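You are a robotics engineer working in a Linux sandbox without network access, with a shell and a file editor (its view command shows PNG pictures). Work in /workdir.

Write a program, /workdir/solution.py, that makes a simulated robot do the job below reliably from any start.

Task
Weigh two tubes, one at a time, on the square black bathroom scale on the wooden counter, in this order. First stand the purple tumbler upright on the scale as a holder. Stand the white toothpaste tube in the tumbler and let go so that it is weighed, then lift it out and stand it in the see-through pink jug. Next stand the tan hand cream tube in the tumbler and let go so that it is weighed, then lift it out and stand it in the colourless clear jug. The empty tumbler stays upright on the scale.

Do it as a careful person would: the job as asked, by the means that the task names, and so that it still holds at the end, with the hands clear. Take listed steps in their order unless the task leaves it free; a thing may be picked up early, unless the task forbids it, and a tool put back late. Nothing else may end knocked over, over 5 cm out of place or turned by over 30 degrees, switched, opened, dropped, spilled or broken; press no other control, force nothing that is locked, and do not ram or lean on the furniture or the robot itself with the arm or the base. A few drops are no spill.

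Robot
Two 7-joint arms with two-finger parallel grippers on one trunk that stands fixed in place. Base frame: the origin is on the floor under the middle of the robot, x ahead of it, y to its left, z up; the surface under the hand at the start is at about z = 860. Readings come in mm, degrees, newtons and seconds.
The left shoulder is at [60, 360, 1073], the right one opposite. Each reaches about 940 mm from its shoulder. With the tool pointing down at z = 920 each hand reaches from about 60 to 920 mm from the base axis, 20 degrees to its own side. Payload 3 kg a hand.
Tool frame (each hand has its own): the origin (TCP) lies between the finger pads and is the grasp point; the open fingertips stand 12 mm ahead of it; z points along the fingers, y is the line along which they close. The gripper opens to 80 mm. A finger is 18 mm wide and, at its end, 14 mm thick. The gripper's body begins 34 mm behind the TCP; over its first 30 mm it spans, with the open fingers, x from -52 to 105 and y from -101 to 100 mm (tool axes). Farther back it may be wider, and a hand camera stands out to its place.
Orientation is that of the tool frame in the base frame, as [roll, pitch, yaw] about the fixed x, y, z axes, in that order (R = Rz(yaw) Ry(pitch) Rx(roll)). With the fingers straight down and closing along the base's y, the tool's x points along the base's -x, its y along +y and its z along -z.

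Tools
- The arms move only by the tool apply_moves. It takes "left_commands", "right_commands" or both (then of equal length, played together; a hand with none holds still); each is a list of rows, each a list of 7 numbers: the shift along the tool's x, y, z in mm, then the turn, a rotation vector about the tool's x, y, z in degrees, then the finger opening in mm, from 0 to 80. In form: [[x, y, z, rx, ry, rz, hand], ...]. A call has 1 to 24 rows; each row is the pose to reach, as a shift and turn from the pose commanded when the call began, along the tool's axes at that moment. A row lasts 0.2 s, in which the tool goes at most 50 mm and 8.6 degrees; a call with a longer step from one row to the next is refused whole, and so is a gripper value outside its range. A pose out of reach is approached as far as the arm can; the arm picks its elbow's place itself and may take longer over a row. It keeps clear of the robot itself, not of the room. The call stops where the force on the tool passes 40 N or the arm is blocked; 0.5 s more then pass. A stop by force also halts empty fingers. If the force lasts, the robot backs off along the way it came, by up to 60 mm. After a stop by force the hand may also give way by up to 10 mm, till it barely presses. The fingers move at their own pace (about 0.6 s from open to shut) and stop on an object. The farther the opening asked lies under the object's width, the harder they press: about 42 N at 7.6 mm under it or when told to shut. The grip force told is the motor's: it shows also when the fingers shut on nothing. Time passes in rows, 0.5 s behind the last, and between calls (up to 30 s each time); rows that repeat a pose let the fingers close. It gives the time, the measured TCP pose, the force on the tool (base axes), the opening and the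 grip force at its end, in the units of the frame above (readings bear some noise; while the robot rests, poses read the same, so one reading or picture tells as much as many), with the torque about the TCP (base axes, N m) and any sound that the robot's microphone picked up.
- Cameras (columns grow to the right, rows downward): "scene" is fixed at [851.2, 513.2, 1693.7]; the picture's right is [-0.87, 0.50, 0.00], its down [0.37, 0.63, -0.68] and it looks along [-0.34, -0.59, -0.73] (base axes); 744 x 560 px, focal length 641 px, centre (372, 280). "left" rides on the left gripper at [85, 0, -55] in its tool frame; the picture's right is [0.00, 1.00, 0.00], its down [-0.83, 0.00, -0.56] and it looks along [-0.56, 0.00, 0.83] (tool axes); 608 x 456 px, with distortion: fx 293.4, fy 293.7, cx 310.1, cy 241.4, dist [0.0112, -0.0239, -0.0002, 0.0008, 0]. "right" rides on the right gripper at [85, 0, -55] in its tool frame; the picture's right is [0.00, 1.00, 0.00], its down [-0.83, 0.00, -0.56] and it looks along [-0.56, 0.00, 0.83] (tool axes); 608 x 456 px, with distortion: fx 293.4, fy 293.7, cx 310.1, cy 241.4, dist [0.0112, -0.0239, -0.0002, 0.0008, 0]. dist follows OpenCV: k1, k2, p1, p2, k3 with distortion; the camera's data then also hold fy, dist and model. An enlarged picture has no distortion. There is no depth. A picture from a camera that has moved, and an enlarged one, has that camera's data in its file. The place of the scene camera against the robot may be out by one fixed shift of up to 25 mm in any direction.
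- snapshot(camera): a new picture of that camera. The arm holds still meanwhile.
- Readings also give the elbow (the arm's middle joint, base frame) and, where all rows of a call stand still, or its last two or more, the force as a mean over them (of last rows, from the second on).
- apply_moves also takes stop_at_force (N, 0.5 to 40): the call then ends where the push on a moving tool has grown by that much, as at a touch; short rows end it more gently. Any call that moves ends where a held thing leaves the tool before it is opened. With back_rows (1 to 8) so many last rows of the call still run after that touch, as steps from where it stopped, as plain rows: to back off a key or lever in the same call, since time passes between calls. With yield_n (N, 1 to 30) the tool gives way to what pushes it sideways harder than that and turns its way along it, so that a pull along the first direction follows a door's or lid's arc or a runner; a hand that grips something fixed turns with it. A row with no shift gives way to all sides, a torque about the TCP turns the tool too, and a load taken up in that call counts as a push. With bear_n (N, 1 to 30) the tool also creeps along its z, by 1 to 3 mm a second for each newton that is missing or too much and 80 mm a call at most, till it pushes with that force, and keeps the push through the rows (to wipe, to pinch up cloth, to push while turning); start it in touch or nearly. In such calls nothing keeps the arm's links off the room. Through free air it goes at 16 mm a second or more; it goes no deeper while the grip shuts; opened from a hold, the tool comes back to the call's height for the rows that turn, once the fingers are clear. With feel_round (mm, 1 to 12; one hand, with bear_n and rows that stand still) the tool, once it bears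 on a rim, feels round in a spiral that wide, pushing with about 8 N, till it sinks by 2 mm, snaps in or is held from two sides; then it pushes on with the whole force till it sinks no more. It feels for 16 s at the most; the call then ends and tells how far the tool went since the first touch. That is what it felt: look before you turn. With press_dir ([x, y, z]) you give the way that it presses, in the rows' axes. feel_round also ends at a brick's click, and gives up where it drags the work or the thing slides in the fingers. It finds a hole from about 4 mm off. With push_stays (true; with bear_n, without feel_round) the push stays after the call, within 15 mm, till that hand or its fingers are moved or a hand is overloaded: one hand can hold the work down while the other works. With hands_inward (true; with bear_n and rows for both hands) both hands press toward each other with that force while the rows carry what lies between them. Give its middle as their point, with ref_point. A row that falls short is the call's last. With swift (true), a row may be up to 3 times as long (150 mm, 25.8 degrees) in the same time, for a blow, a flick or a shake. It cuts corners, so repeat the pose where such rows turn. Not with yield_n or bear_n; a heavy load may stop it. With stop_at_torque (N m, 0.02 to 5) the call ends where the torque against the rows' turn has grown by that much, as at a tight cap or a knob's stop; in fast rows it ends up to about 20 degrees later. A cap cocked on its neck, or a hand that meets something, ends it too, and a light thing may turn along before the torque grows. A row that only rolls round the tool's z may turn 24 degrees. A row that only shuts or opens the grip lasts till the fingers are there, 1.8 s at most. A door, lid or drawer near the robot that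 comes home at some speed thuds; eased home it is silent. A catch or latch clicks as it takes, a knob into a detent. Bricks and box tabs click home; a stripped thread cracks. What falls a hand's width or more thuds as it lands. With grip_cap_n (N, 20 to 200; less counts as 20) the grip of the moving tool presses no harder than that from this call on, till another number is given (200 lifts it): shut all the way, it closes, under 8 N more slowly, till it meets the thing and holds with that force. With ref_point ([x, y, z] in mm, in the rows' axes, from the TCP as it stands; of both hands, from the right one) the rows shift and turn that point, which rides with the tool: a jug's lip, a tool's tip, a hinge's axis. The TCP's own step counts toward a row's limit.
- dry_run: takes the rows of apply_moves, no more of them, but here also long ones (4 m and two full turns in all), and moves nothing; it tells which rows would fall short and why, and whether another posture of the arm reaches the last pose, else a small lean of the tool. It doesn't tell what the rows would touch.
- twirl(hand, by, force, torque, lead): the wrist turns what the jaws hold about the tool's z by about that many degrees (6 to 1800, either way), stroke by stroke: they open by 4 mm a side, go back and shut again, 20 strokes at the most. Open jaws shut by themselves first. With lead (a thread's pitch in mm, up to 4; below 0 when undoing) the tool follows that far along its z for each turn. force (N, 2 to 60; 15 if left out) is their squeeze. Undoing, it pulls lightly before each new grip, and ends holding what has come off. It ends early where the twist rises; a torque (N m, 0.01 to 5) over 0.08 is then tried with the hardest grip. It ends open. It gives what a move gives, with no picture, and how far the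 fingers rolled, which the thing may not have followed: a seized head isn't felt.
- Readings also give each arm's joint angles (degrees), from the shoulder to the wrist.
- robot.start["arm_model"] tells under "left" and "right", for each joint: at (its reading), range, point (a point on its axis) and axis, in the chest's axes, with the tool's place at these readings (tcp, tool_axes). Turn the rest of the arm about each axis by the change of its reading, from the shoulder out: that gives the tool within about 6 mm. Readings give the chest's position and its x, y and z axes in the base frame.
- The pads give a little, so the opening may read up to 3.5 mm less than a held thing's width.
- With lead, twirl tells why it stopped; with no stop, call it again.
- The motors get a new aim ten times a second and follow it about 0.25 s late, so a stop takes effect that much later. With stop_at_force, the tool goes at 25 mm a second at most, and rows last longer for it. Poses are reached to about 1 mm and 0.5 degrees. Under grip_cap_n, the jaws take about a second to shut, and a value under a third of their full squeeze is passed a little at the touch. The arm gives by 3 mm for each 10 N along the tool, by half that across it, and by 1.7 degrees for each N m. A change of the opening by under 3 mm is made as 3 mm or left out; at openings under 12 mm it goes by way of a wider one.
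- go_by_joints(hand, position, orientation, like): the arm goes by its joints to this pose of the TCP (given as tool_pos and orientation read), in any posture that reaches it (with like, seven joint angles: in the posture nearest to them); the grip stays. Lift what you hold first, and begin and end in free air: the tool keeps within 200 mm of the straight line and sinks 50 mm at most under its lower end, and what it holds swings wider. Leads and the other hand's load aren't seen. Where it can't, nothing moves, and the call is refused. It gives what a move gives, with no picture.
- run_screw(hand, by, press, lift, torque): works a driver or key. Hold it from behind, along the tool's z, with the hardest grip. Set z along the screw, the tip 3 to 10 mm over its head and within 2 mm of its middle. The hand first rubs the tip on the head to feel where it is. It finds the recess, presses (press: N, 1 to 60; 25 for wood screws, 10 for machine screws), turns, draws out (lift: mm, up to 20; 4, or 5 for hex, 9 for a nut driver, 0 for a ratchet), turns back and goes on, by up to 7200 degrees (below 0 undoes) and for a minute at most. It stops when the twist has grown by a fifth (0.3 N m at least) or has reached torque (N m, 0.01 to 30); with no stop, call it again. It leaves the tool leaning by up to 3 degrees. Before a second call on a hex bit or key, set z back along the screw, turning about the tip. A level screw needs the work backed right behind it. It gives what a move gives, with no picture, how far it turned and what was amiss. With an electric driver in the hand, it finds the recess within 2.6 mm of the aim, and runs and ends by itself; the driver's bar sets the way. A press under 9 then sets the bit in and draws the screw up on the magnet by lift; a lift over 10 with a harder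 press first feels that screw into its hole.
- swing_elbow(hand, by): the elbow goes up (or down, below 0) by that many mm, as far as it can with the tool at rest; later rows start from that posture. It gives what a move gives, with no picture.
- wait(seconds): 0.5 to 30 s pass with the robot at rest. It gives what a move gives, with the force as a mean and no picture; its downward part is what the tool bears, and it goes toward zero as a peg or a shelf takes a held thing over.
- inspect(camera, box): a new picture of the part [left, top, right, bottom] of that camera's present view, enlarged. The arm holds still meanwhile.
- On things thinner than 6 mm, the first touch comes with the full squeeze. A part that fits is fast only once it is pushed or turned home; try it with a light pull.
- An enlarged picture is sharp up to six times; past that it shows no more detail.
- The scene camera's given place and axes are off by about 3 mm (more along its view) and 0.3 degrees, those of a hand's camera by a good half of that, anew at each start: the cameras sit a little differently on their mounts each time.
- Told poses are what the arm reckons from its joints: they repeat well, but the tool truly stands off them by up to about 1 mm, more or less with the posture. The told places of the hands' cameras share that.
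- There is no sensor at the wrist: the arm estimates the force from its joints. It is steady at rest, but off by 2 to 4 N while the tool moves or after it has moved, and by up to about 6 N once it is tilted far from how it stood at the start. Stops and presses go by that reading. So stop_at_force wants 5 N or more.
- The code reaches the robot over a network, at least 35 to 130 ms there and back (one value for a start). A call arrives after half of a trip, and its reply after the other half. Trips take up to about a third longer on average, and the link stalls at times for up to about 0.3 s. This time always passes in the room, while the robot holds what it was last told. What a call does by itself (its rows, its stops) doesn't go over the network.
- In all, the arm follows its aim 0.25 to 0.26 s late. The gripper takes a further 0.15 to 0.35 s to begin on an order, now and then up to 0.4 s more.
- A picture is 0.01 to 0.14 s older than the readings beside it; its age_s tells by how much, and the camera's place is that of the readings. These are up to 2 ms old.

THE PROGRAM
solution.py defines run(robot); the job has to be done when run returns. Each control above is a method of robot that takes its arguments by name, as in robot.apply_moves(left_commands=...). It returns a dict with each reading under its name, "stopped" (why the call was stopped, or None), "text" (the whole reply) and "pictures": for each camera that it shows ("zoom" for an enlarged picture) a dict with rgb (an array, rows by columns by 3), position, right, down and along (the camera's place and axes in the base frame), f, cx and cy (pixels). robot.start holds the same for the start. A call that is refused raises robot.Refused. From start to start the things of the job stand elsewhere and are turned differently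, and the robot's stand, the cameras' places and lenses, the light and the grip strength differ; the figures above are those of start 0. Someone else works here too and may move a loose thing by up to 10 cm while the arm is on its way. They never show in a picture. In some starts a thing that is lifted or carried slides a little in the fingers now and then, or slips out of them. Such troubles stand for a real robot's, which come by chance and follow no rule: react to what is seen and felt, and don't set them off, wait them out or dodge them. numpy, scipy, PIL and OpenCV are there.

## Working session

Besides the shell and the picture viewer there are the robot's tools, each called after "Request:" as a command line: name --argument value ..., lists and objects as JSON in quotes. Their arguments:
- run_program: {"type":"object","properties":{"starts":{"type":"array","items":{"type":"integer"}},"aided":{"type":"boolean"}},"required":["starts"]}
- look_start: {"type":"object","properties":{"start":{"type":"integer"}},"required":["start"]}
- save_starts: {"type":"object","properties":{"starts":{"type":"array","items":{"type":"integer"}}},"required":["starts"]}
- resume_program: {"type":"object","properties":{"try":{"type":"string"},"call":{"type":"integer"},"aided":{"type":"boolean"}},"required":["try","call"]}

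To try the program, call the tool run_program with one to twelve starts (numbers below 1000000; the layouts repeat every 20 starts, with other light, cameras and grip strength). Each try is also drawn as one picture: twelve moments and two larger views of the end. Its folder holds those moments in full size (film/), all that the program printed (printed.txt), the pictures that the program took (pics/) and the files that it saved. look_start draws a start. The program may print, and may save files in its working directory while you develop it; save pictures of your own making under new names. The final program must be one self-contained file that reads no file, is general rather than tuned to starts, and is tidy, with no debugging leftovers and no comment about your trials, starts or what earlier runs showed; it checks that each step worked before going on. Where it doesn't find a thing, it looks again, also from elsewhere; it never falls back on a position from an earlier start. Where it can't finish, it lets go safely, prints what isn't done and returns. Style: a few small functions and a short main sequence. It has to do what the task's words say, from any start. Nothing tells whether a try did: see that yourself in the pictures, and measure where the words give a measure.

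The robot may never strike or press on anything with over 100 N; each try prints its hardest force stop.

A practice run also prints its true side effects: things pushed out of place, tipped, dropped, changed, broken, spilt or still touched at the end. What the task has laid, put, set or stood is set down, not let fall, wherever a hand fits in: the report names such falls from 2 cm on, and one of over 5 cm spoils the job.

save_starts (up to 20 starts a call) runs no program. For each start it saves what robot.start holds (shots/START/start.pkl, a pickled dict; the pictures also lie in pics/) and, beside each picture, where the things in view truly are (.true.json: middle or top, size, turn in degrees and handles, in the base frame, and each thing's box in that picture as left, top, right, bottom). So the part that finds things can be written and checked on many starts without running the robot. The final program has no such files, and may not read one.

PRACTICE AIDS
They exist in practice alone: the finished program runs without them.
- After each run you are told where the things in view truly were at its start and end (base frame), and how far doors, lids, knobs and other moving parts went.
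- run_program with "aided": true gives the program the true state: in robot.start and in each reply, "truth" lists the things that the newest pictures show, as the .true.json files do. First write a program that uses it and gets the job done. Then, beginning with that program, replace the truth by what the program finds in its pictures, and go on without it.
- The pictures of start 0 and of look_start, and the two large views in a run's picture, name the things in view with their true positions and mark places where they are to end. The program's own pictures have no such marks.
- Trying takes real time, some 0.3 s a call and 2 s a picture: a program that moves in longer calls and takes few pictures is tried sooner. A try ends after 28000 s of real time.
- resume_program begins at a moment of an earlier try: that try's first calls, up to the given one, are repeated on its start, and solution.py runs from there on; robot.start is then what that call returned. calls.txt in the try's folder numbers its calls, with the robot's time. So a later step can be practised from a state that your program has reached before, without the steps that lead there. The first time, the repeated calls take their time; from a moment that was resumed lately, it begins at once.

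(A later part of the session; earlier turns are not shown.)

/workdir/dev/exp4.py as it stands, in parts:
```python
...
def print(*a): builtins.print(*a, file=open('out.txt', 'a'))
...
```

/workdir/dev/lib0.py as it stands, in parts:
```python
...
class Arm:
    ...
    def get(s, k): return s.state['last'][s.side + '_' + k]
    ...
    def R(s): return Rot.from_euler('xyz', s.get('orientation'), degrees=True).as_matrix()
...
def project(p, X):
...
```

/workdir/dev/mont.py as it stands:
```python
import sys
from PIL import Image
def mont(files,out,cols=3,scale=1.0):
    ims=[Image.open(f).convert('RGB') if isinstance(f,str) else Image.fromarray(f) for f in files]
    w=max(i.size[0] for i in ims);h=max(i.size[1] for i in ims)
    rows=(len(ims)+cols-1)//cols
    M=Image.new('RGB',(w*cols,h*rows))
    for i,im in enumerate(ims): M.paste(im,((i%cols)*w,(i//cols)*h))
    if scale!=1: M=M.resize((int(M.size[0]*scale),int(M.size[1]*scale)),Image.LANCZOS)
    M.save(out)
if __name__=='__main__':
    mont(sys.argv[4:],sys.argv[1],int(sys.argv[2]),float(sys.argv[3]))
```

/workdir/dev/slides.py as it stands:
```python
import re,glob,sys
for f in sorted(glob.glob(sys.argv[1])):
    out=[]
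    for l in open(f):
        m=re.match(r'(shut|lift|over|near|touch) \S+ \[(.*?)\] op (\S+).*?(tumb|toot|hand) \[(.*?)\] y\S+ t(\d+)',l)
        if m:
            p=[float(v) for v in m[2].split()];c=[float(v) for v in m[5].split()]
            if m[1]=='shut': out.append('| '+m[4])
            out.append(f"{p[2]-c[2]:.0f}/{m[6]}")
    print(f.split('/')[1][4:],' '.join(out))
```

Request:
run_program --starts '[2,5,6,8,10]' --aided true

```text
start 2: the program ran to its end; ended at 136 s after 89 calls; force stops 0; side effects: none; picture: runs/006_start2/film.png
truly, at the start (base frame, mm): tumbler middle [598.0, -39.0, 912.0], turned 12.0 degrees; bathroom scale pan top [622.0, -300.0, 884.0], turned 90.0 degrees; toothpaste tube middle [520.0, 80.0, 935.0], turned -123.0 degrees; water mug middle [750.0, -22.0, 917.0], turned 90.0 degrees; hand cream tube middle [583.0, 214.0, 922.0], turned -116.0 degrees; water mug middle [710.0, 204.0, 917.0], turned -116.0 degrees; dehumidifier switch middle [942.0, -265.0, 1128.0], turned to -0.0 degrees (shut 0.0, open 24.0); bathroom scale middle [640.0, -300.0, 872.0], turned 90.0 degrees; polishing pad middle [845.0, -250.0, 875.0]; open beeswax tin middle [830.0, -380.0, 871.0], turned -90.0 degrees; label printer print button middle [650.0, 438.0, 901.0], slid to -0.0 (shut 0.0, open 2.0); dehumidifier middle [1020.0, -200.0, 1012.0], turned -90.0 degrees; shoe dryer timer middle [900.0, 10.0, 958.0], turned to 0.0 degrees (shut 0.0, open 180.0); label printer switch middle [650.0, 485.0, 903.0], turned to 0.0 degrees (shut 0.0, open 24.0)
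truly, at the end (base frame, mm): tumbler middle [562.0, -213.0, 936.0], turned 12.0 degrees; bathroom scale pan top [622.0, -300.0, 884.0], turned 90.0 degrees; toothpaste tube middle [749.0, -40.0, 939.0], turned -155.0 degrees; water mug middle [750.0, -22.0, 917.0], turned 90.0 degrees; hand cream tube middle [716.0, 220.0, 926.0], turned 168.0 degrees; water mug middle [710.0, 204.0, 917.0], turned -116.0 degrees; label printer print button middle [650.0, 438.0, 901.0], slid to -0.0 (shut 0.0, open 2.0); label printer switch middle [650.0, 485.0, 903.0], turned to 0.0 degrees (shut 0.0, open 24.0); bathroom scale middle [640.0, -300.0, 872.0], turned 90.0 degrees
truly, parts that move: dehumidifier switch turns from 0 (shut) to 24 (open) degrees: -0 at the start, -0 to -0 on the way, -0 at the end; label printer print button slides from 0 (shut) to 2 (open) mm: -0 at the start, -0 to -0 on the way, -0 at the end; shoe dryer timer turns from 0 (shut) to 180 (open) degrees: 0 at the start, 0 to 0 on the way, 0 at the end; label printer switch turns from 0 (shut) to 24 (open) degrees: 0 at the start, 0 to 0 on the way, 0 at the end; labels drawer slides from 0 (shut) to 465 (open) mm: 0 at the start, 0 to 0 on the way, 0 at the end; label printer tape lid turns from 0 (shut) to 100 (open) degrees: -0 at the start, -0 to -0 on the way, -0 at the end

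start 5: the program ran to its end; ended at 18 s after 19 calls; force stops 0; side effects: none; picture: runs/006_start5/film.png
truly, at the start (base frame, mm): tumbler middle [595.0, -91.0, 912.0], turned 50.0 degrees; bathroom scale pan top [672.0, -350.0, 884.0], turned 90.0 degrees; toothpaste tube middle [628.0, 112.0, 935.0], turned -15.0 degrees; water mug middle [800.0, -72.0, 917.0], turned 90.0 degrees; hand cream tube middle [607.0, 215.0, 922.0], turned -153.0 degrees; water mug middle [765.0, 129.0, 917.0], turned -52.0 degrees; bathroom scale middle [690.0, -350.0, 872.0], turned 90.0 degrees; label printer print button middle [700.0, 388.0, 901.0], slid to -0.0 (shut 0.0, open 2.0); label printer switch middle [700.0, 435.0, 903.0], turned to 0.0 degrees (shut 0.0, open 24.0); label printer tape lid middle [776.0, 410.0, 905.0], turned to -0.0 degrees (shut 0.0, open 100.0); label printer middle [740.0, 410.0, 880.0], turned -90.0 degrees
truly, at the end (base frame, mm): tumbler middle [685.0, -113.0, 912.0], turned 49.0 degrees; bathroom scale pan top [672.0, -350.0, 884.0], turned 90.0 degrees; toothpaste tube middle [628.0, 112.0, 935.0], turned -15.0 degrees; water mug middle [800.0, -72.0, 917.0], turned 90.0 degrees; hand cream tube middle [607.0, 215.0, 922.0], turned -153.0 degrees; water mug middle [765.0, 129.0, 917.0], turned -52.0 degrees; bathroom scale middle [690.0, -350.0, 872.0], turned 90.0 degrees; shoe dryer timer middle [950.0, -40.0, 958.0], turned to 0.0 degrees (shut 0.0, open 180.0); polishing pad middle [895.0, -300.0, 875.0]; labels drawer middle [797.0, 20.0, 650.0], slid to 0.0 (shut 0.0, open 465.0)
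truly, parts that move: label printer print button slides from 0 (shut) to 2 (open) mm: -0 at the start, -0 to -0 on the way, -0 at the end; label printer switch turns from 0 (shut) to 24 (open) degrees: 0 at the start, 0 to 0 on the way, 0 at the end; label printer tape lid turns from 0 (shut) to 100 (open) degrees: -0 at the start, -0 to -0 on the way, -0 at the end; shoe dryer timer turns from 0 (shut) to 180 (open) degrees: 0 at the start, 0 to 0 on the way, 0 at the end; labels drawer slides from 0 (shut) to 465 (open) mm: 0 at the start, 0 to 0 on the way, 0 at the end

start 6: the program ran to its end; ended at 130 s after 89 calls; force stops 0; side effects: none; picture: runs/006_start6/film.png
truly, at the start (base frame, mm): tumbler middle [575.0, -66.0, 912.0], turned -120.0 degrees; bathroom scale pan top [672.0, -300.0, 884.0], turned 90.0 degrees; toothpaste tube middle [601.0, 59.0, 935.0], turned -115.0 degrees; water mug middle [772.0, 9.0, 917.0], turned -83.0 degrees; hand cream tube middle [598.0, 152.0, 922.0], turned 63.0 degrees; water mug middle [786.0, 236.0, 917.0], turned 91.0 degrees; dehumidifier switch middle [992.0, -265.0, 1128.0], turned to -0.0 degrees (shut 0.0, open 24.0); bathroom scale middle [690.0, -300.0, 872.0], turned 90.0 degrees; polishing pad middle [895.0, -250.0, 875.0]; label printer print button middle [700.0, 438.0, 901.0], slid to -0.0 (shut 0.0, open 2.0); open beeswax tin middle [880.0, -380.0, 871.0], turned -90.0 degrees
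truly, at the end (base frame, mm): tumbler middle [612.0, -209.0, 936.0], turned -120.0 degrees; bathroom scale pan top [672.0, -300.0, 884.0], turned 90.0 degrees; toothpaste tube middle [767.0, 28.0, 939.0], turned -152.0 degrees; water mug middle [772.0, 9.0, 917.0], turned -83.0 degrees; hand cream tube middle [612.0, -207.0, 950.0], turned -45.0 degrees; water mug middle [786.0, 236.0, 917.0], turned 91.0 degrees; bathroom scale middle [690.0, -300.0, 872.0], turned 90.0 degrees; label printer print button middle [700.0, 438.0, 901.0], slid to -0.0 (shut 0.0, open 2.0)
truly, parts that move: dehumidifier switch turns from 0 (shut) to 24 (open) degrees: -0 at the start, -0 to -0 on the way, -0 at the end; label printer print button slides from 0 (shut) to 2 (open) mm: -0 at the start, -0 to -0 on the way, -0 at the end; shoe dryer timer turns from 0 (shut) to 180 (open) degrees: 0 at the start, 0 to 0 on the way, 0 at the end; labels drawer slides from 0 (shut) to 465 (open) mm: 0 at the start, 0 to 0 on the way, 0 at the end; label printer tape lid turns from 0 (shut) to 100 (open) degrees: -0 at the start, -0 to -0 on the way, -0 at the end; label printer switch turns from 0 (shut) to 24 (open) degrees: 0 at the start, 0 to 0 on the way, 0 at the end

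start 8: the program ran to its end; ended at 61 s after 49 calls; force stops 0; side effects: none; picture: runs/006_start8/film.png
truly, at the start (base frame, mm): tumbler middle [516.0, -20.0, 912.0], turned 87.0 degrees; bathroom scale pan top [622.0, -300.0, 884.0], turned 90.0 degrees; toothpaste tube middle [606.0, -23.0, 935.0], turned -54.0 degrees; water mug middle [750.0, -22.0, 917.0], turned 90.0 degrees; hand cream tube middle [552.0, 165.0, 922.0], turned 4.0 degrees; water mug middle [699.0, 154.0, 917.0], turned -24.0 degrees; bathroom scale middle [640.0, -300.0, 872.0], turned 90.0 degrees; dehumidifier switch middle [942.0, -265.0, 1128.0], turned to -0.0 degrees (shut 0.0, open 24.0); label printer print button middle [650.0, 438.0, 901.0], slid to -0.0 (shut 0.0, open 2.0); label printer tape lid middle [726.0, 460.0, 905.0], turned to -0.0 degrees (shut 0.0, open 100.0); label printer switch middle [650.0, 485.0, 903.0], turned to 0.0 degrees (shut 0.0, open 24.0); label printer middle [690.0, 460.0, 880.0], turned -90.0 degrees
truly, at the end (base frame, mm): tumbler middle [517.0, -27.0, 912.0], turned 84.0 degrees; bathroom scale pan top [622.0, -300.0, 884.0], turned 90.0 degrees; toothpaste tube middle [606.0, -23.0, 935.0], turned -54.0 degrees; water mug middle [750.0, -22.0, 917.0], turned 90.0 degrees; hand cream tube middle [552.0, 165.0, 922.0], turned 4.0 degrees; water mug middle [699.0, 154.0, 917.0], turned -24.0 degrees; bathroom scale middle [640.0, -300.0, 872.0], turned 90.0 degrees; shoe dryer timer middle [900.0, 10.0, 958.0], turned to 0.0 degrees (shut 0.0, open 180.0); polishing pad middle [845.0, -250.0, 875.0]; dehumidifier switch middle [942.0, -265.0, 1128.0], turned to -0.0 degrees (shut 0.0, open 24.0); label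 printer print button middle [650.0, 438.0, 901.0], slid to -0.0 (shut 0.0, open 2.0); label printer switch middle [650.0, 485.0, 903.0], turned to 0.0 degrees (shut 0.0, open 24.0)
truly, parts that move: dehumidifier switch turns from 0 (shut) to 24 (open) degrees: -0 at the start, -0 to -0 on the way, -0 at the end; label printer print button slides from 0 (shut) to 2 (open) mm: -0 at the start, -0 to -0 on the way, -0 at the end; label printer tape lid turns from 0 (shut) to 100 (open) degrees: -0 at the start, -0 to -0 on the way, -0 at the end; label printer switch turns from 0 (shut) to 24 (open) degrees: 0 at the start, 0 to 0 on the way, 0 at the end; shoe dryer timer turns from 0 (shut) to 180 (open) degrees: 0 at the start, 0 to 0 on the way, 0 at the end; labels drawer slides from 0 (shut) to 465 (open) mm: 0 at the start, 0 to 0 on the way, 0 at the end

start 10: the program ran to its end; ended at 128 s after 89 calls; force stops 0; side effects: none; picture: runs/006_start10/film.png
truly, at the start (base frame, mm): tumbler middle [581.0, -92.0, 912.0], turned -128.0 degrees; bathroom scale pan top [622.0, -300.0, 884.0], turned 90.0 degrees; toothpaste tube middle [597.0, 17.0, 935.0], turned -11.0 degrees; water mug middle [750.0, -22.0, 917.0], turned 90.0 degrees; hand cream tube middle [545.0, 204.0, 922.0], turned 119.0 degrees; water mug middle [696.0, 262.0, 917.0], turned -12.0 degrees; dehumidifier switch middle [942.0, -265.0, 1128.0], turned to -0.0 degrees (shut 0.0, open 24.0); bathroom scale middle [640.0, -300.0, 872.0], turned 90.0 degrees; label printer print button middle [650.0, 438.0, 901.0], slid to -0.0 (shut 0.0, open 2.0); label printer switch middle [649.0, 485.0, 903.0], turned to 0.0 degrees (shut 0.0, open 24.0); label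 printer tape lid middle [726.0, 460.0, 905.0], turned to -0.0 degrees (shut 0.0, open 100.0); label printer middle [690.0, 460.0, 880.0], turned -90.0 degrees; polishing pad middle [845.0, -250.0, 875.0]; open beeswax tin middle [830.0, -380.0, 871.0], turned -90.0 degrees; dehumidifier middle [1020.0, -200.0, 1012.0], turned -90.0 degrees; shoe dryer timer middle [900.0, 10.0, 958.0], turned to 0.0 degrees (shut 0.0, open 180.0)
truly, at the end (base frame, mm): tumbler middle [551.0, -197.0, 936.0], turned -126.0 degrees; bathroom scale pan top [622.0, -300.0, 884.0], turned 90.0 degrees; toothpaste tube middle [749.0, -43.0, 939.0], turned 25.0 degrees; water mug middle [750.0, -22.0, 917.0], turned 90.0 degrees; hand cream tube middle [549.0, -194.0, 951.0], turned 115.0 degrees; water mug middle [696.0, 262.0, 917.0], turned -12.0 degrees; bathroom scale middle [640.0, -300.0, 872.0], turned 90.0 degrees; label printer print button middle [650.0, 438.0, 901.0], slid to -0.0 (shut 0.0, open 2.0); label printer switch middle [649.0, 485.0, 903.0], turned to 0.0 degrees (shut 0.0, open 24.0)
truly, parts that move: dehumidifier switch turns from 0 (shut) to 24 (open) degrees: -0 at the start, -0 to -0 on the way, -0 at the end; label printer print button slides from 0 (shut) to 2 (open) mm: -0 at the start, -0 to -0 on the way, -0 at the end; label printer switch turns from 0 (shut) to 24 (open) degrees: 0 at the start, 0 to 0 on the way, 0 at the end; label printer tape lid turns from 0 (shut) to 100 (open) degrees: -0 at the start, -0 to -0 on the way, -0 at the end; shoe dryer timer turns from 0 (shut) to 180 (open) degrees: 0 at the start, 0 to 0 on the way, 0 at the end; labels drawer slides from 0 (shut) to 465 (open) mm: 0 at the start, 0 to 0 on the way, 0 at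 the end
```

```bash
cd /workdir; python3 dev/slides.py 'runs/006*/out.txt'; for s in 5; do echo == $s; cut -c1-100 runs/006_start$s/out.txt | tail -11; done; for s in 6 8 10; do echo == $s; grep -B4 LOST runs/006_start$s/out.txt | cut -c1-220; done
```

```text
start10 | tumb 42/0 42/1 42/0 43/0 42/0 | toot 69/1 68/1 69/1 68/0 69/1 | toot 68/1 68/1 68/1 68/1 68/1 | hand 57/1 63/1 63/1 63/1 62/1 | hand 56/1 166/1
start2 | tumb 43/0 42/1 43/0 42/0 43/0 | toot 69/0 68/1 68/1 69/1 69/1 | toot 69/1 69/1 69/1 69/1 69/1 | hand 56/0 56/1 57/0 56/1 56/1 | hand 56/1 56/2 56/1 56/2 56/1
start5 
start6 | tumb 44/0 43/1 43/1 43/0 44/0 | toot 69/0 70/1 69/0 70/0 69/0 | toot 70/1 69/0 70/1 69/1 70/1 | hand 56/1 55/1 56/1 56/1 55/1 | hand 56/1 109/0
start8 | tumb 44/0 118/0 182/0 79/0 61/0 | toot 175/0 175/0
== 5
above 9.0 [ 595.1  -91.  1079.7] op 80.0   tumb [595 -91 912] y50.0 t0
down 10.7 [ 594.8  -90.8 1070. ] op 80.0   tumb [595 -91 912] y50.0 t0
down 11.6 [ 595.   -91.1 1060.7] op 80.0   tumb [595 -91 912] y50.0 t0
down 12.4 [ 594.8  -90.8 1049.5] op 80.0   tumb [595 -91 912] y50.0 t0
down 13.2 [ 595.1  -91.4 1040.2] op 80.0   tumb [603 -93 912] y50.0 t0
down 14.0 [ 594.7  -90.5 1030. ] op 80.0   tumb [ 686 -114  912] y49.0 t0
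down 14.8 [ 595.1  -91.2 1020.4] op 80.0   tumb [ 685 -113  912] y49.0 t0
down 15.7 [ 595.3  -91.1 1009.6] op 80.0   tumb [ 685 -113  912] y49.0 t0
down 16.5 [594.8 -90.2 999.8] op 80.0   tumb [ 685 -113  912] y49.0 t0
down 17.3 [594.9 -91.8 989.7] op 80.0   tumb [ 685 -113  912] y49.0 t0
down 18.2 [595.3 -90.6 980.4] op 80.0   tumb [ 685 -113  912] y49.0 t0
== 6
touch 109.9 [ 612.5 -211.1 1006.3] op 7.5 stopped in row 12 (left hand): the force on the tool changed by as much as was asked; the commanded pose now l  hand [ 613 -210  951] y-46.0 t1
up 112.2 [ 612.3 -211.  1066. ] op 29.6   hand [ 613 -209  950] y-46.0 t0 tumb [ 612 -211  936] y-120.0 t0
shut 117.3 [ 612.4 -212.  1006.9] op 7.5   hand [ 613 -210  951] y-46.0 t1
lift 118.5 [ 612.2 -210.2 1059.2] op 0.0 stopped in row 4 (left hand): the held thing left the tool; the commanded pose is now the measured one  hand [ 612 -207  950] y-45.0 t0 tumb [ 612 -209  936] y-120.0 t0
LOST
== 8
above 48.5 [ 597.3  -64.  1111.1] op 39.6  ['right hand out of reach, approached as far as the arm can: row 16 (row 16: joint 7 at its end (1 is at the shoulder); short by 12.0 mm and 8.0 degrees)'] toot [606 -23 935] y-
at 50.3 [ 597.2  -63.9 1110. ] op 39.6  ['right hand out of reach, approached as far as the arm can: row 1 (row 1: joint 7 at its end (1 is at the shoulder); short by 19.0 mm and 5.0 degrees)'] toot [606 -23 935] y-54.0 
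shut 51.7 [ 597.1  -63.8 1110. ] op 0.0   toot [606 -23 935] y-54.0 t0
lift 52.5 [ 597.1  -63.8 1109.9] op 0.0  ['right hand out of reach, approached as far as the arm can: row 1 (row 1: joint 7 at its end (1 is at the shoulder); short by 14.0 mm and 6.0 degrees)'] toot [606 -23 935] y-54.0
LOST
== 10
touch 108.3 [ 562.  -210.4 1013.4] op 4.8 stopped in row 7 (left hand): the force on the tool changed by as much as was asked; the commanded pose now li  hand [ 562 -211  951] y131.0 t1
up 110.4 [ 562.2 -209.8 1073.3] op 30.0   hand [ 561 -211  950] y131.0 t0 tumb [ 562 -210  936] y-128.0 t0
shut 116.0 [ 562.1 -210.4 1006.8] op 7.6   hand [ 562 -210  951] y130.0 t1
lift 117.9 [ 562.3 -209.7 1117.1] op 0.0 stopped in row 8 (left hand): the held thing left the tool; the commanded pose is now the measured one  hand [ 549 -194  951] y115.0 t1 tumb [ 551 -197  936] y-126.0 t0
LOST
```

```bash
cd /workdir; cat > dev/geo.py <<'E'
import sys; sys.path.insert(0,'/workdir/dev')
from lib0 import *
from mont import mont
def ring(p,R,z,a,b,n=48):
    t=np.linspace(0,2*np.pi,n+1)
    return p+np.stack([a*np.cos(t),b*np.sin(t),np.full_like(t,z)],-1)@R.T
def draw(pic,polys,col=(0,255,0),S=1,im=None):
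    if im is None: im=cv2.resize(pic['rgb'],None,fx=S,fy=S,interpolation=cv2.INTER_CUBIC)
    for P in polys:
        uv=(project(pic,P)*S-0.5)
        cv2.polylines(im,[np.round(uv*16).astype(np.int32)],False,col,1,cv2.LINE_AA,4)
    return im
def Rz(y): return Rot.from_euler('z',y,degrees=True).as_matrix()
if __name__=='__main__':
    log=pickle.load(open('runs/002_start0/log.pkl','rb'))
    ims=[]
    def tube(H): return [(0,16,16),(18,16,16),(18,19,19)]+[(18+t*(H-18),19+8*t,19-18.3*t) for t in (.25,.5,.75,1)]
    S={'toothpaste tube':([541,99,860],109,tube(150)),'hand cream tube':([512,193,860],163,tube(125)),
       'clear':([697,183,860],0,[(0,40,40),(113,52.5,52.5)]),'tumbler':([481,-139,860],0,[(0,25,25),(104,30,30),(104,27,27)]),'pink':([700,-91,860],0,[(0,48,48),(114,62.5,62.5)])}
    for tag,p,z,_ in log[:5]:
        c,y,sec=S[tag]
        ims.append(draw(z,[ring(np.array(c),Rz(y),*s) for s in sec]))
    mont(ims,'view/a.png',3)
E
python3 dev/geo.py; python3 - <<'E'
import pickle,numpy as np
for s in range(20):
    st=pickle.load(open(f'/workdir/shots/{s}/start.pkl','rb'))
    p=st['pictures']['left'];q=st['pictures']['right'];print(s,p['f'],p['cx'],p['cy'],p.get('dist'),p.get('model'),p['rgb'].shape,q['f'],st['pictures']['scene'].get('dist'),np.round(p['position']-st['left_tool_pos']),p['along'].round(2))
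E
```

```text
0 293.4 310.1 241.4 [ 0.0112 -0.0239 -0.0002  0.0008  0.    ] radial (456, 608, 3) 293.4 None [-85.   0.  56.] [ 0.56  0.   -0.83]
1 293.4 310.1 241.4 [ 0.0112 -0.0239 -0.0002  0.0008  0.    ] radial (456, 608, 3) 293.4 None [-85.  -0.  55.] [ 0.56  0.   -0.83]
2 293.4 310.1 241.4 [ 0.0112 -0.0239 -0.0002  0.0008  0.    ] radial (456, 608, 3) 293.4 None [-85.   0.  55.] [ 0.56 -0.   -0.83]
3 293.4 310.1 241.4 [ 0.0112 -0.0239 -0.0002  0.0008  0.    ] radial (456, 608, 3) 293.4 None [-85.  -1.  55.] [ 0.56  0.   -0.83]
4 293.4 310.1 241.4 [ 0.0112 -0.0239 -0.0002  0.0008  0.    ] radial (456, 608, 3) 293.4 None [-85.   0.  55.] [ 0.56 -0.   -0.83]
5 293.4 310.1 241.4 [ 0.0112 -0.0239 -0.0002  0.0008  0.    ] radial (456, 608, 3) 293.4 None [-85.   0.  56.] [ 0.56  0.   -0.83]
6 293.4 310.1 241.4 [ 0.0112 -0.0239 -0.0002  0.0008  0.    ] radial (456, 608, 3) 293.4 None [-85.   0.  56.] [ 0.56 -0.   -0.83]
7 293.4 310.1 241.4 [ 0.0112 -0.0239 -0.0002  0.0008  0.    ] radial (456, 608, 3) 293.4 None [-85.   0.  56.] [ 0.56 -0.   -0.83]
8 293.4 310.1 241.4 [ 0.0112 -0.0239 -0.0002  0.0008  0.    ] radial (456, 608, 3) 293.4 None [-85.  -0.  56.] [ 0.56 -0.   -0.83]
9 293.4 310.1 241.4 [ 0.0112 -0.0239 -0.0002  0.0008  0.    ] radial (456, 608, 3) 293.4 None [-85.  -0.  56.] [ 0.56  0.   -0.83]
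10 293.4 310.1 241.4 [ 0.0112 -0.0239 -0.0002  0.0008  0.    ] radial (456, 608, 3) 293.4 None [-85.   0.  56.] [ 0.56 -0.   -0.83]
11 293.4 310.1 241.4 [ 0.0112 -0.0239 -0.0002  0.0008  0.    ] radial (456, 608, 3) 293.4 None [-85.   0.  56.] [ 0.56 -0.   -0.83]
12 293.4 310.1 241.4 [ 0.0112 -0.0239 -0.0002  0.0008  0.    ] radial (456, 608, 3) 293.4 None [-85.   0.  56.] [ 0.56 -0.   -0.83]
13 293.4 310.1 241.4 [ 0.0112 -0.0239 -0.0002  0.0008  0.    ] radial (456, 608, 3) 293.4 None [-85.  -0.  56.] [ 0.56 -0.   -0.83]
14 293.4 310.1 241.4 [ 0.0112 -0.0239 -0.0002  0.0008  0.    ] radial (456, 608, 3) 293.4 None [-85.   0.  56.] [ 0.56 -0.   -0.83]
15 293.4 310.1 241.4 [ 0.0112 -0.0239 -0.0002  0.0008  0.    ] radial (456, 608, 3) 293.4 None [-85.   0.  55.] [ 0.56  0.   -0.83]
16 293.4 310.1 241.4 [ 0.0112 -0.0239 -0.0002  0.0008  0.    ] radial (456, 608, 3) 293.4 None [-86.  -0.  55.] [ 0.56 -0.   -0.83]
17 293.4 310.1 241.4 [ 0.0112 -0.0239 -0.0002  0.0008  0.    ] radial (456, 608, 3) 293.4 None [-85.   0.  56.] [ 0.56 -0.   -0.83]
18 293.4 310.1 241.4 [ 0.0112 -0.0239 -0.0002  0.0008  0.    ] radial (456, 608, 3) 293.4 None [-86.  -0.  56.] [ 0.56 -0.   -0.83]
19 293.4 310.1 241.4 [ 0.0112 -0.0239 -0.0002  0.0008  0.    ] radial (456, 608, 3) 293.4 None [-84.  -0.  55.] [ 0.56  0.   -0.83]
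```

View /workdir/view/a.png

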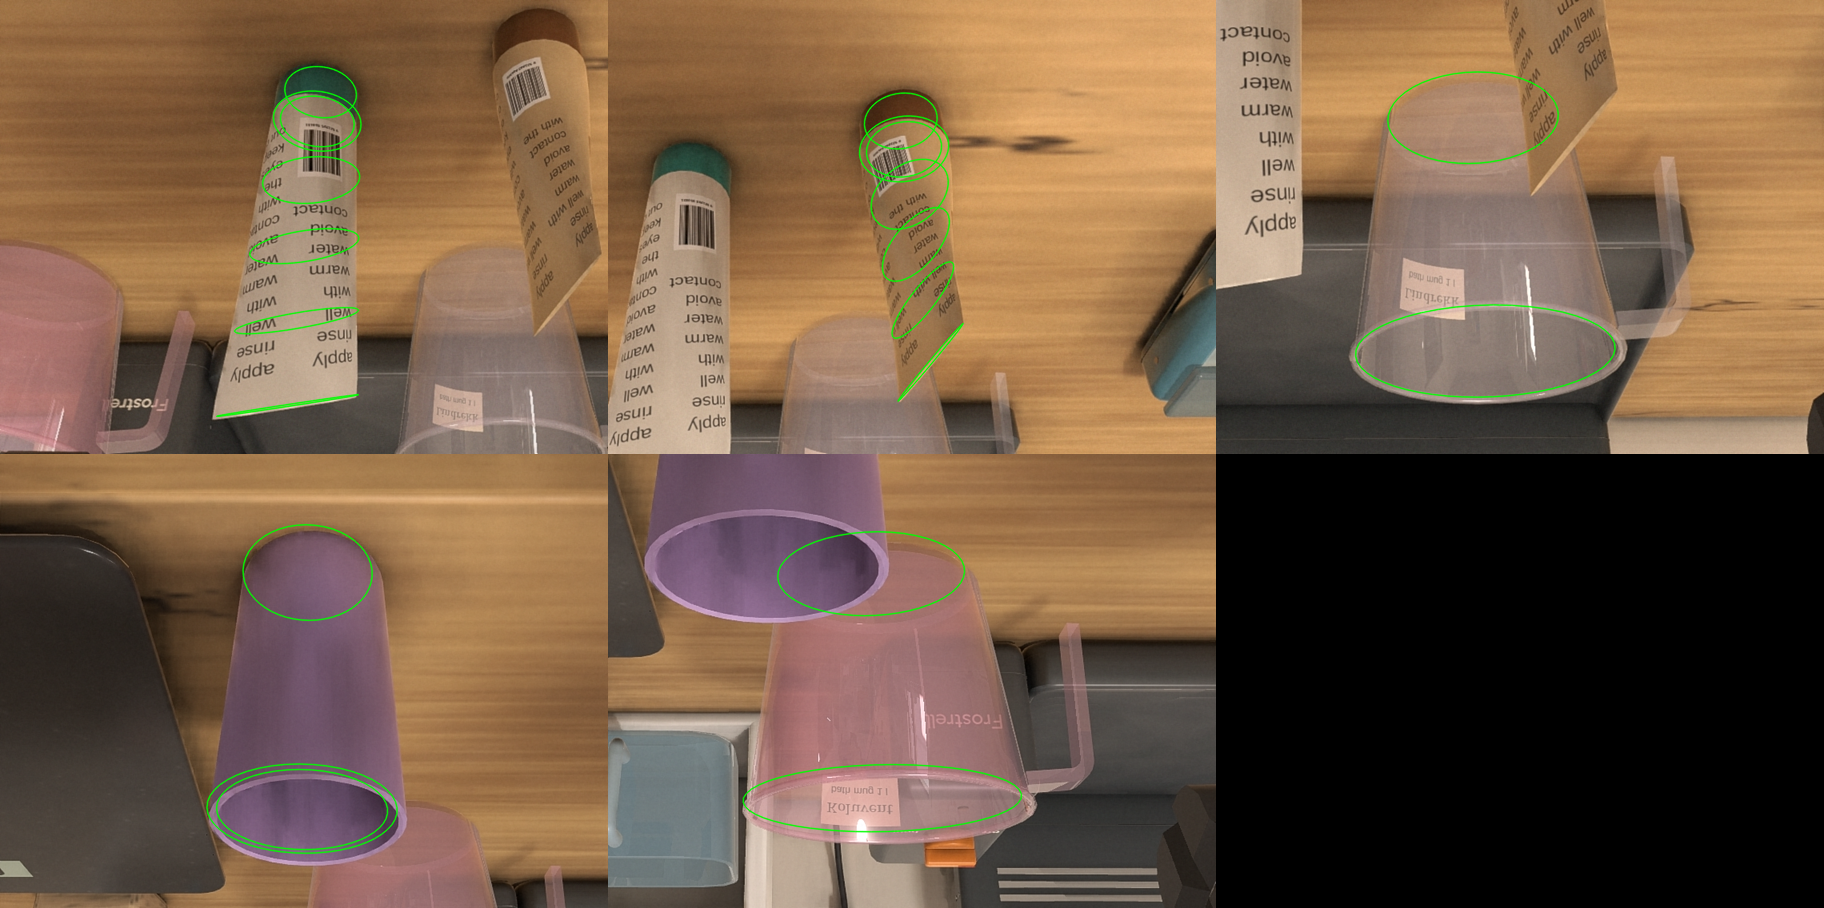

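```bash
cd /workdir; cat > dev/data.py <<'E'
import sys,glob,json,pickle,numpy as np
sys.path.insert(0,'/workdir/dev')
from geo import *
def named(things):
    T={}
    for t in things:
        n=t['name']
        if n=='water mug': n='pink' if t['size'][1]>115 else 'clear'
        T[n]=t
    return T
HT={'tumbler':104,'toothpaste tube':150,'hand cream tube':125,'pink':114,'clear':113,'bathroom scale':24}
def true_pose(T,n):
    t=T[n];c=np.array(t['centre'],float);y=np.radians(t['yaw'])
    if n in('pink','clear'): c[:2]-=18.3*np.array([np.cos(y),np.sin(y)])
    c[2]=t['foot_top_z'][0]
    return c,t['yaw']
def starts(rng=range(20)):
    for s in rng:
        st=pickle.load(open(f'/workdir/shots/{s}/start.pkl','rb'))
        T={}
        for c in('scene','left','right'): T.update(named(json.load(open(f'/workdir/shots/{s}/pics/000_{c}.true.json'))['things']))
        yield s,st,T
def logs(pat='/workdir/runs/00[456]_start*/log.pkl'):
    for f in sorted(glob.glob(pat)):
        L=pickle.load(open(f,'rb'))
        if L: yield f.split('/')[-2],L
E
cat > dev/col.py <<'E'
from data import *
def hull(pic,pts):
    m=np.zeros(pic['rgb'].shape[:2],np.uint8)
    if ((pts-pic['position'])@pic['along']).min()<30: return m>0
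    uv=project(pic,pts)
    if np.abs(uv).max()>900: return m>0
    cv2.fillConvexPoly(m,cv2.convexHull(np.round(uv).astype(np.int32)),1)
    return cv2.erode(m,np.ones((5,5),np.uint8))>0
acc={}
pts={}
def add(pic,T,tag):
    im=cv2.GaussianBlur(pic['rgb'].astype(np.float32),(0,0),1.0)
    lg=np.log(im+8)
    F=np.stack([lg.mean(-1),lg[...,0]-lg[...,2],lg[...,0]+lg[...,2]-2*lg[...,1]],-1)
    w=(F[...,1]>0.55)&(F[...,1]<1.3)&(abs(F[...,2]+0.15)<0.25)&(F[...,0]>4)
    ref=np.median(F[w],0); acc.setdefault('woodref',[]).append(ref)
    G=F-ref
    M={'wood':w}
    for n,H in(('toothpaste tube',150),('hand cream tube',125)):
        c,y=true_pose(T,n)
        if T[n]['tilt']>3: continue
        body=hull(pic,np.vstack([ring(c,Rz(y),18,19,19),ring(c,Rz(y),H,26,.5)]))
        cap=hull(pic,np.vstack([ring(c,Rz(y),0,17,17),ring(c,Rz(y),18,17,17)]))&~cv2.dilate(body.astype(np.uint8),np.ones((7,7),np.uint8)).astype(bool)
        M[n[:4]+' body']=body;M[n[:4]+' cap']=cap
    for n,r0,r1 in(('tumbler',24,30),('pink',47,62),('clear',40,52)):
        c,y=true_pose(T,n);M[n]=hull(pic,np.vstack([ring(c,Rz(y),0,r0,r0),ring(c,Rz(y),HT[n],r1,r1)]))
    if 'bathroom scale' in T:
        c,y=true_pose(T,'bathroom scale');M['scale']=hull(pic,ring(c,Rz(y),24,140,140))
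    for k,m in M.items():
        if m.sum()>20:
            acc.setdefault(k,[]).append(np.median(G[m],0))
            v=G[m];pts.setdefault(k,[]).append(v[np.random.randint(len(v),size=150)])
for s,st,T in starts():
    for c in('left','right'): add(st['pictures'][c],T,s)
for name,L in logs():
    for e in L:
        if e['tag']=='survey' and e['cam']!='scene': add(e['pic'],e['truth'],name)
np.set_printoptions(precision=2,suppress=True)
for k,v in acc.items():
    v=np.array(v);print(f'{k:10s}',len(v),'5%',np.percentile(v,5,0),'med',np.median(v,0),'95%',np.percentile(v,95,0))
img=np.full((600,1400,3),255,np.uint8)
cols={'wood':(230,160,40),'toot body':(150,150,150),'toot cap':(0,160,140),'hand body':(255,0,0),'hand cap':(90,40,0),'tumbler':(130,0,200),'pink':(255,120,200),'clear':(80,160,255),'scale':(0,0,0)}
for k,v in pts.items():
    v=np.vstack(v)[::2]
    for a in v:
        cv2.circle(img,(int(500+a[1]*330),int(380-a[2]*400)),1,cols[k],-1)
        cv2.circle(img,(int(1200+a[1]*330),int(180-a[0]*240)),1,cols[k],-1)
cv2.imwrite('/workdir/view/a.png',img[...,::-1])
E
cd dev; python3 col.py
```

```text
woodref    82 5% [ 4.46  0.63 -0.19] med [ 4.73  0.68 -0.15] 95% [ 4.97  0.74 -0.12]
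wood       82 5% [-0.  0.  0.] med [0. 0. 0.] 95% [0. 0. 0.]
toot body  81 5% [ 0.   -0.59  0.09] med [ 0.26 -0.46  0.11] 95% [ 0.62 -0.34  0.14]
hand body  72 5% [-0.28 -0.23  0.01] med [-0.03 -0.11  0.03] 95% [ 0.2  -0.02  0.06]
tumbler    81 5% [-0.51 -0.7   0.52] med [-0.19 -0.66  0.61] 95% [-0.02 -0.51  0.68]
pink       82 5% [-0.05 -0.45  0.32] med [ 0.07 -0.34  0.34] 95% [ 0.27 -0.28  0.35]
clear      80 5% [-0.05 -0.5   0.15] med [ 0.12 -0.37  0.17] 95% [ 0.33 -0.27  0.2 ]
toot cap   41 5% [-0.88 -1.09 -0.55] med [-0.63 -0.83 -0.39] 95% [-0.3  -0.52  0.71]
scale      76 5% [-0.88 -0.51  0.12] med [-0.76 -0.48  0.13] 95% [-0.63 -0.45  0.14]
hand cap   30 5% [-1.28 -0.36  0.  ] med [-0.98  0.28  0.05] 95% [-0.06  0.35  0.1 ]
```

View /workdir/view/a.png

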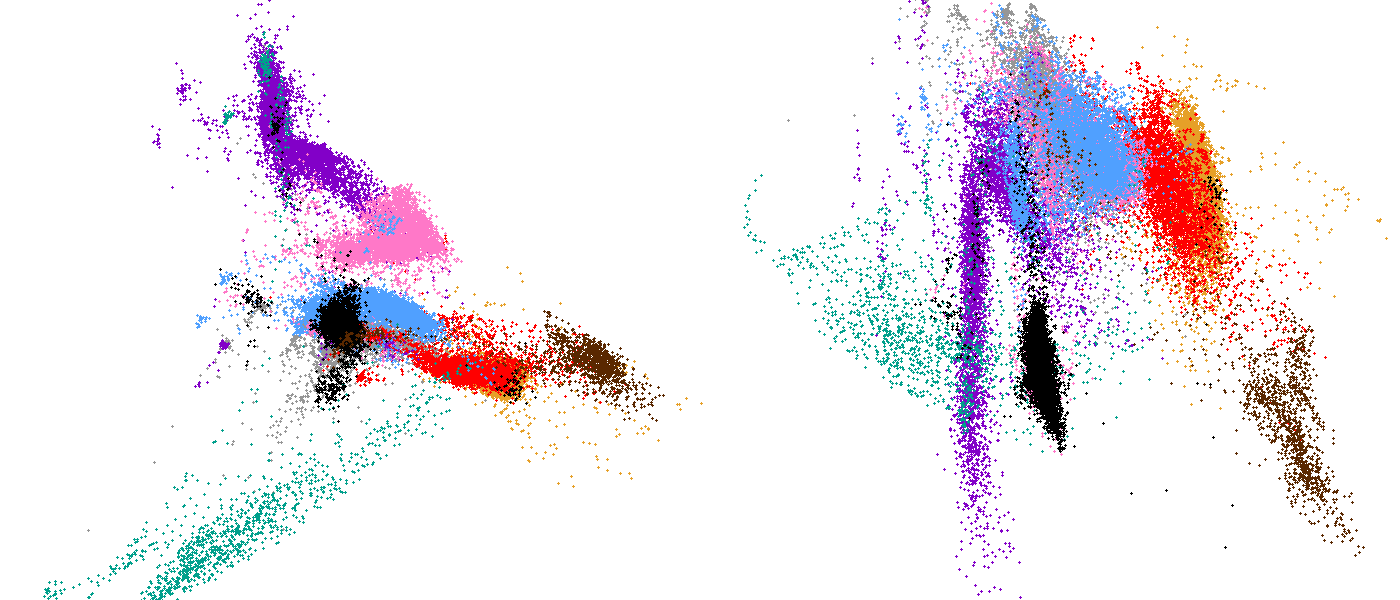

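```bash
cd /workdir/dev; cat > ch.py <<'E'
from data import *
ims=[]
Ls=dict(logs())
def chans(pic):
    im=cv2.GaussianBlur(pic['rgb'].astype(np.float32),(0,0),0.8)
    lg=np.log(im+8)
    F=np.stack([lg.mean(-1),lg[...,0]-lg[...,2],lg[...,0]+lg[...,2]-2*lg[...,1]],-1)
    w=(F[...,1]>0.55)&(F[...,1]<1.3)&(abs(F[...,2]+0.15)<0.25)&(F[...,0]>4)
    return F-np.median(F[w],0)
for n,tag in(('005_start11','survey'),('005_start7','close hand cream tube'),('004_start3','above hand cream tube')):
    e=[e for e in Ls[n] if e['tag']==tag][0]
    G=chans(e['pic'])
    g=lambda a:cv2.cvtColor(np.clip(a,0,255).astype(np.uint8),cv2.COLOR_GRAY2RGB)
    ims+=[e['pic']['rgb'],g(180+G[...,1]*400),g(100+G[...,2]*500)]
mont(ims,'/workdir/view/a.png',3)
E
python3 ch.py
```

```text
(no output)
```

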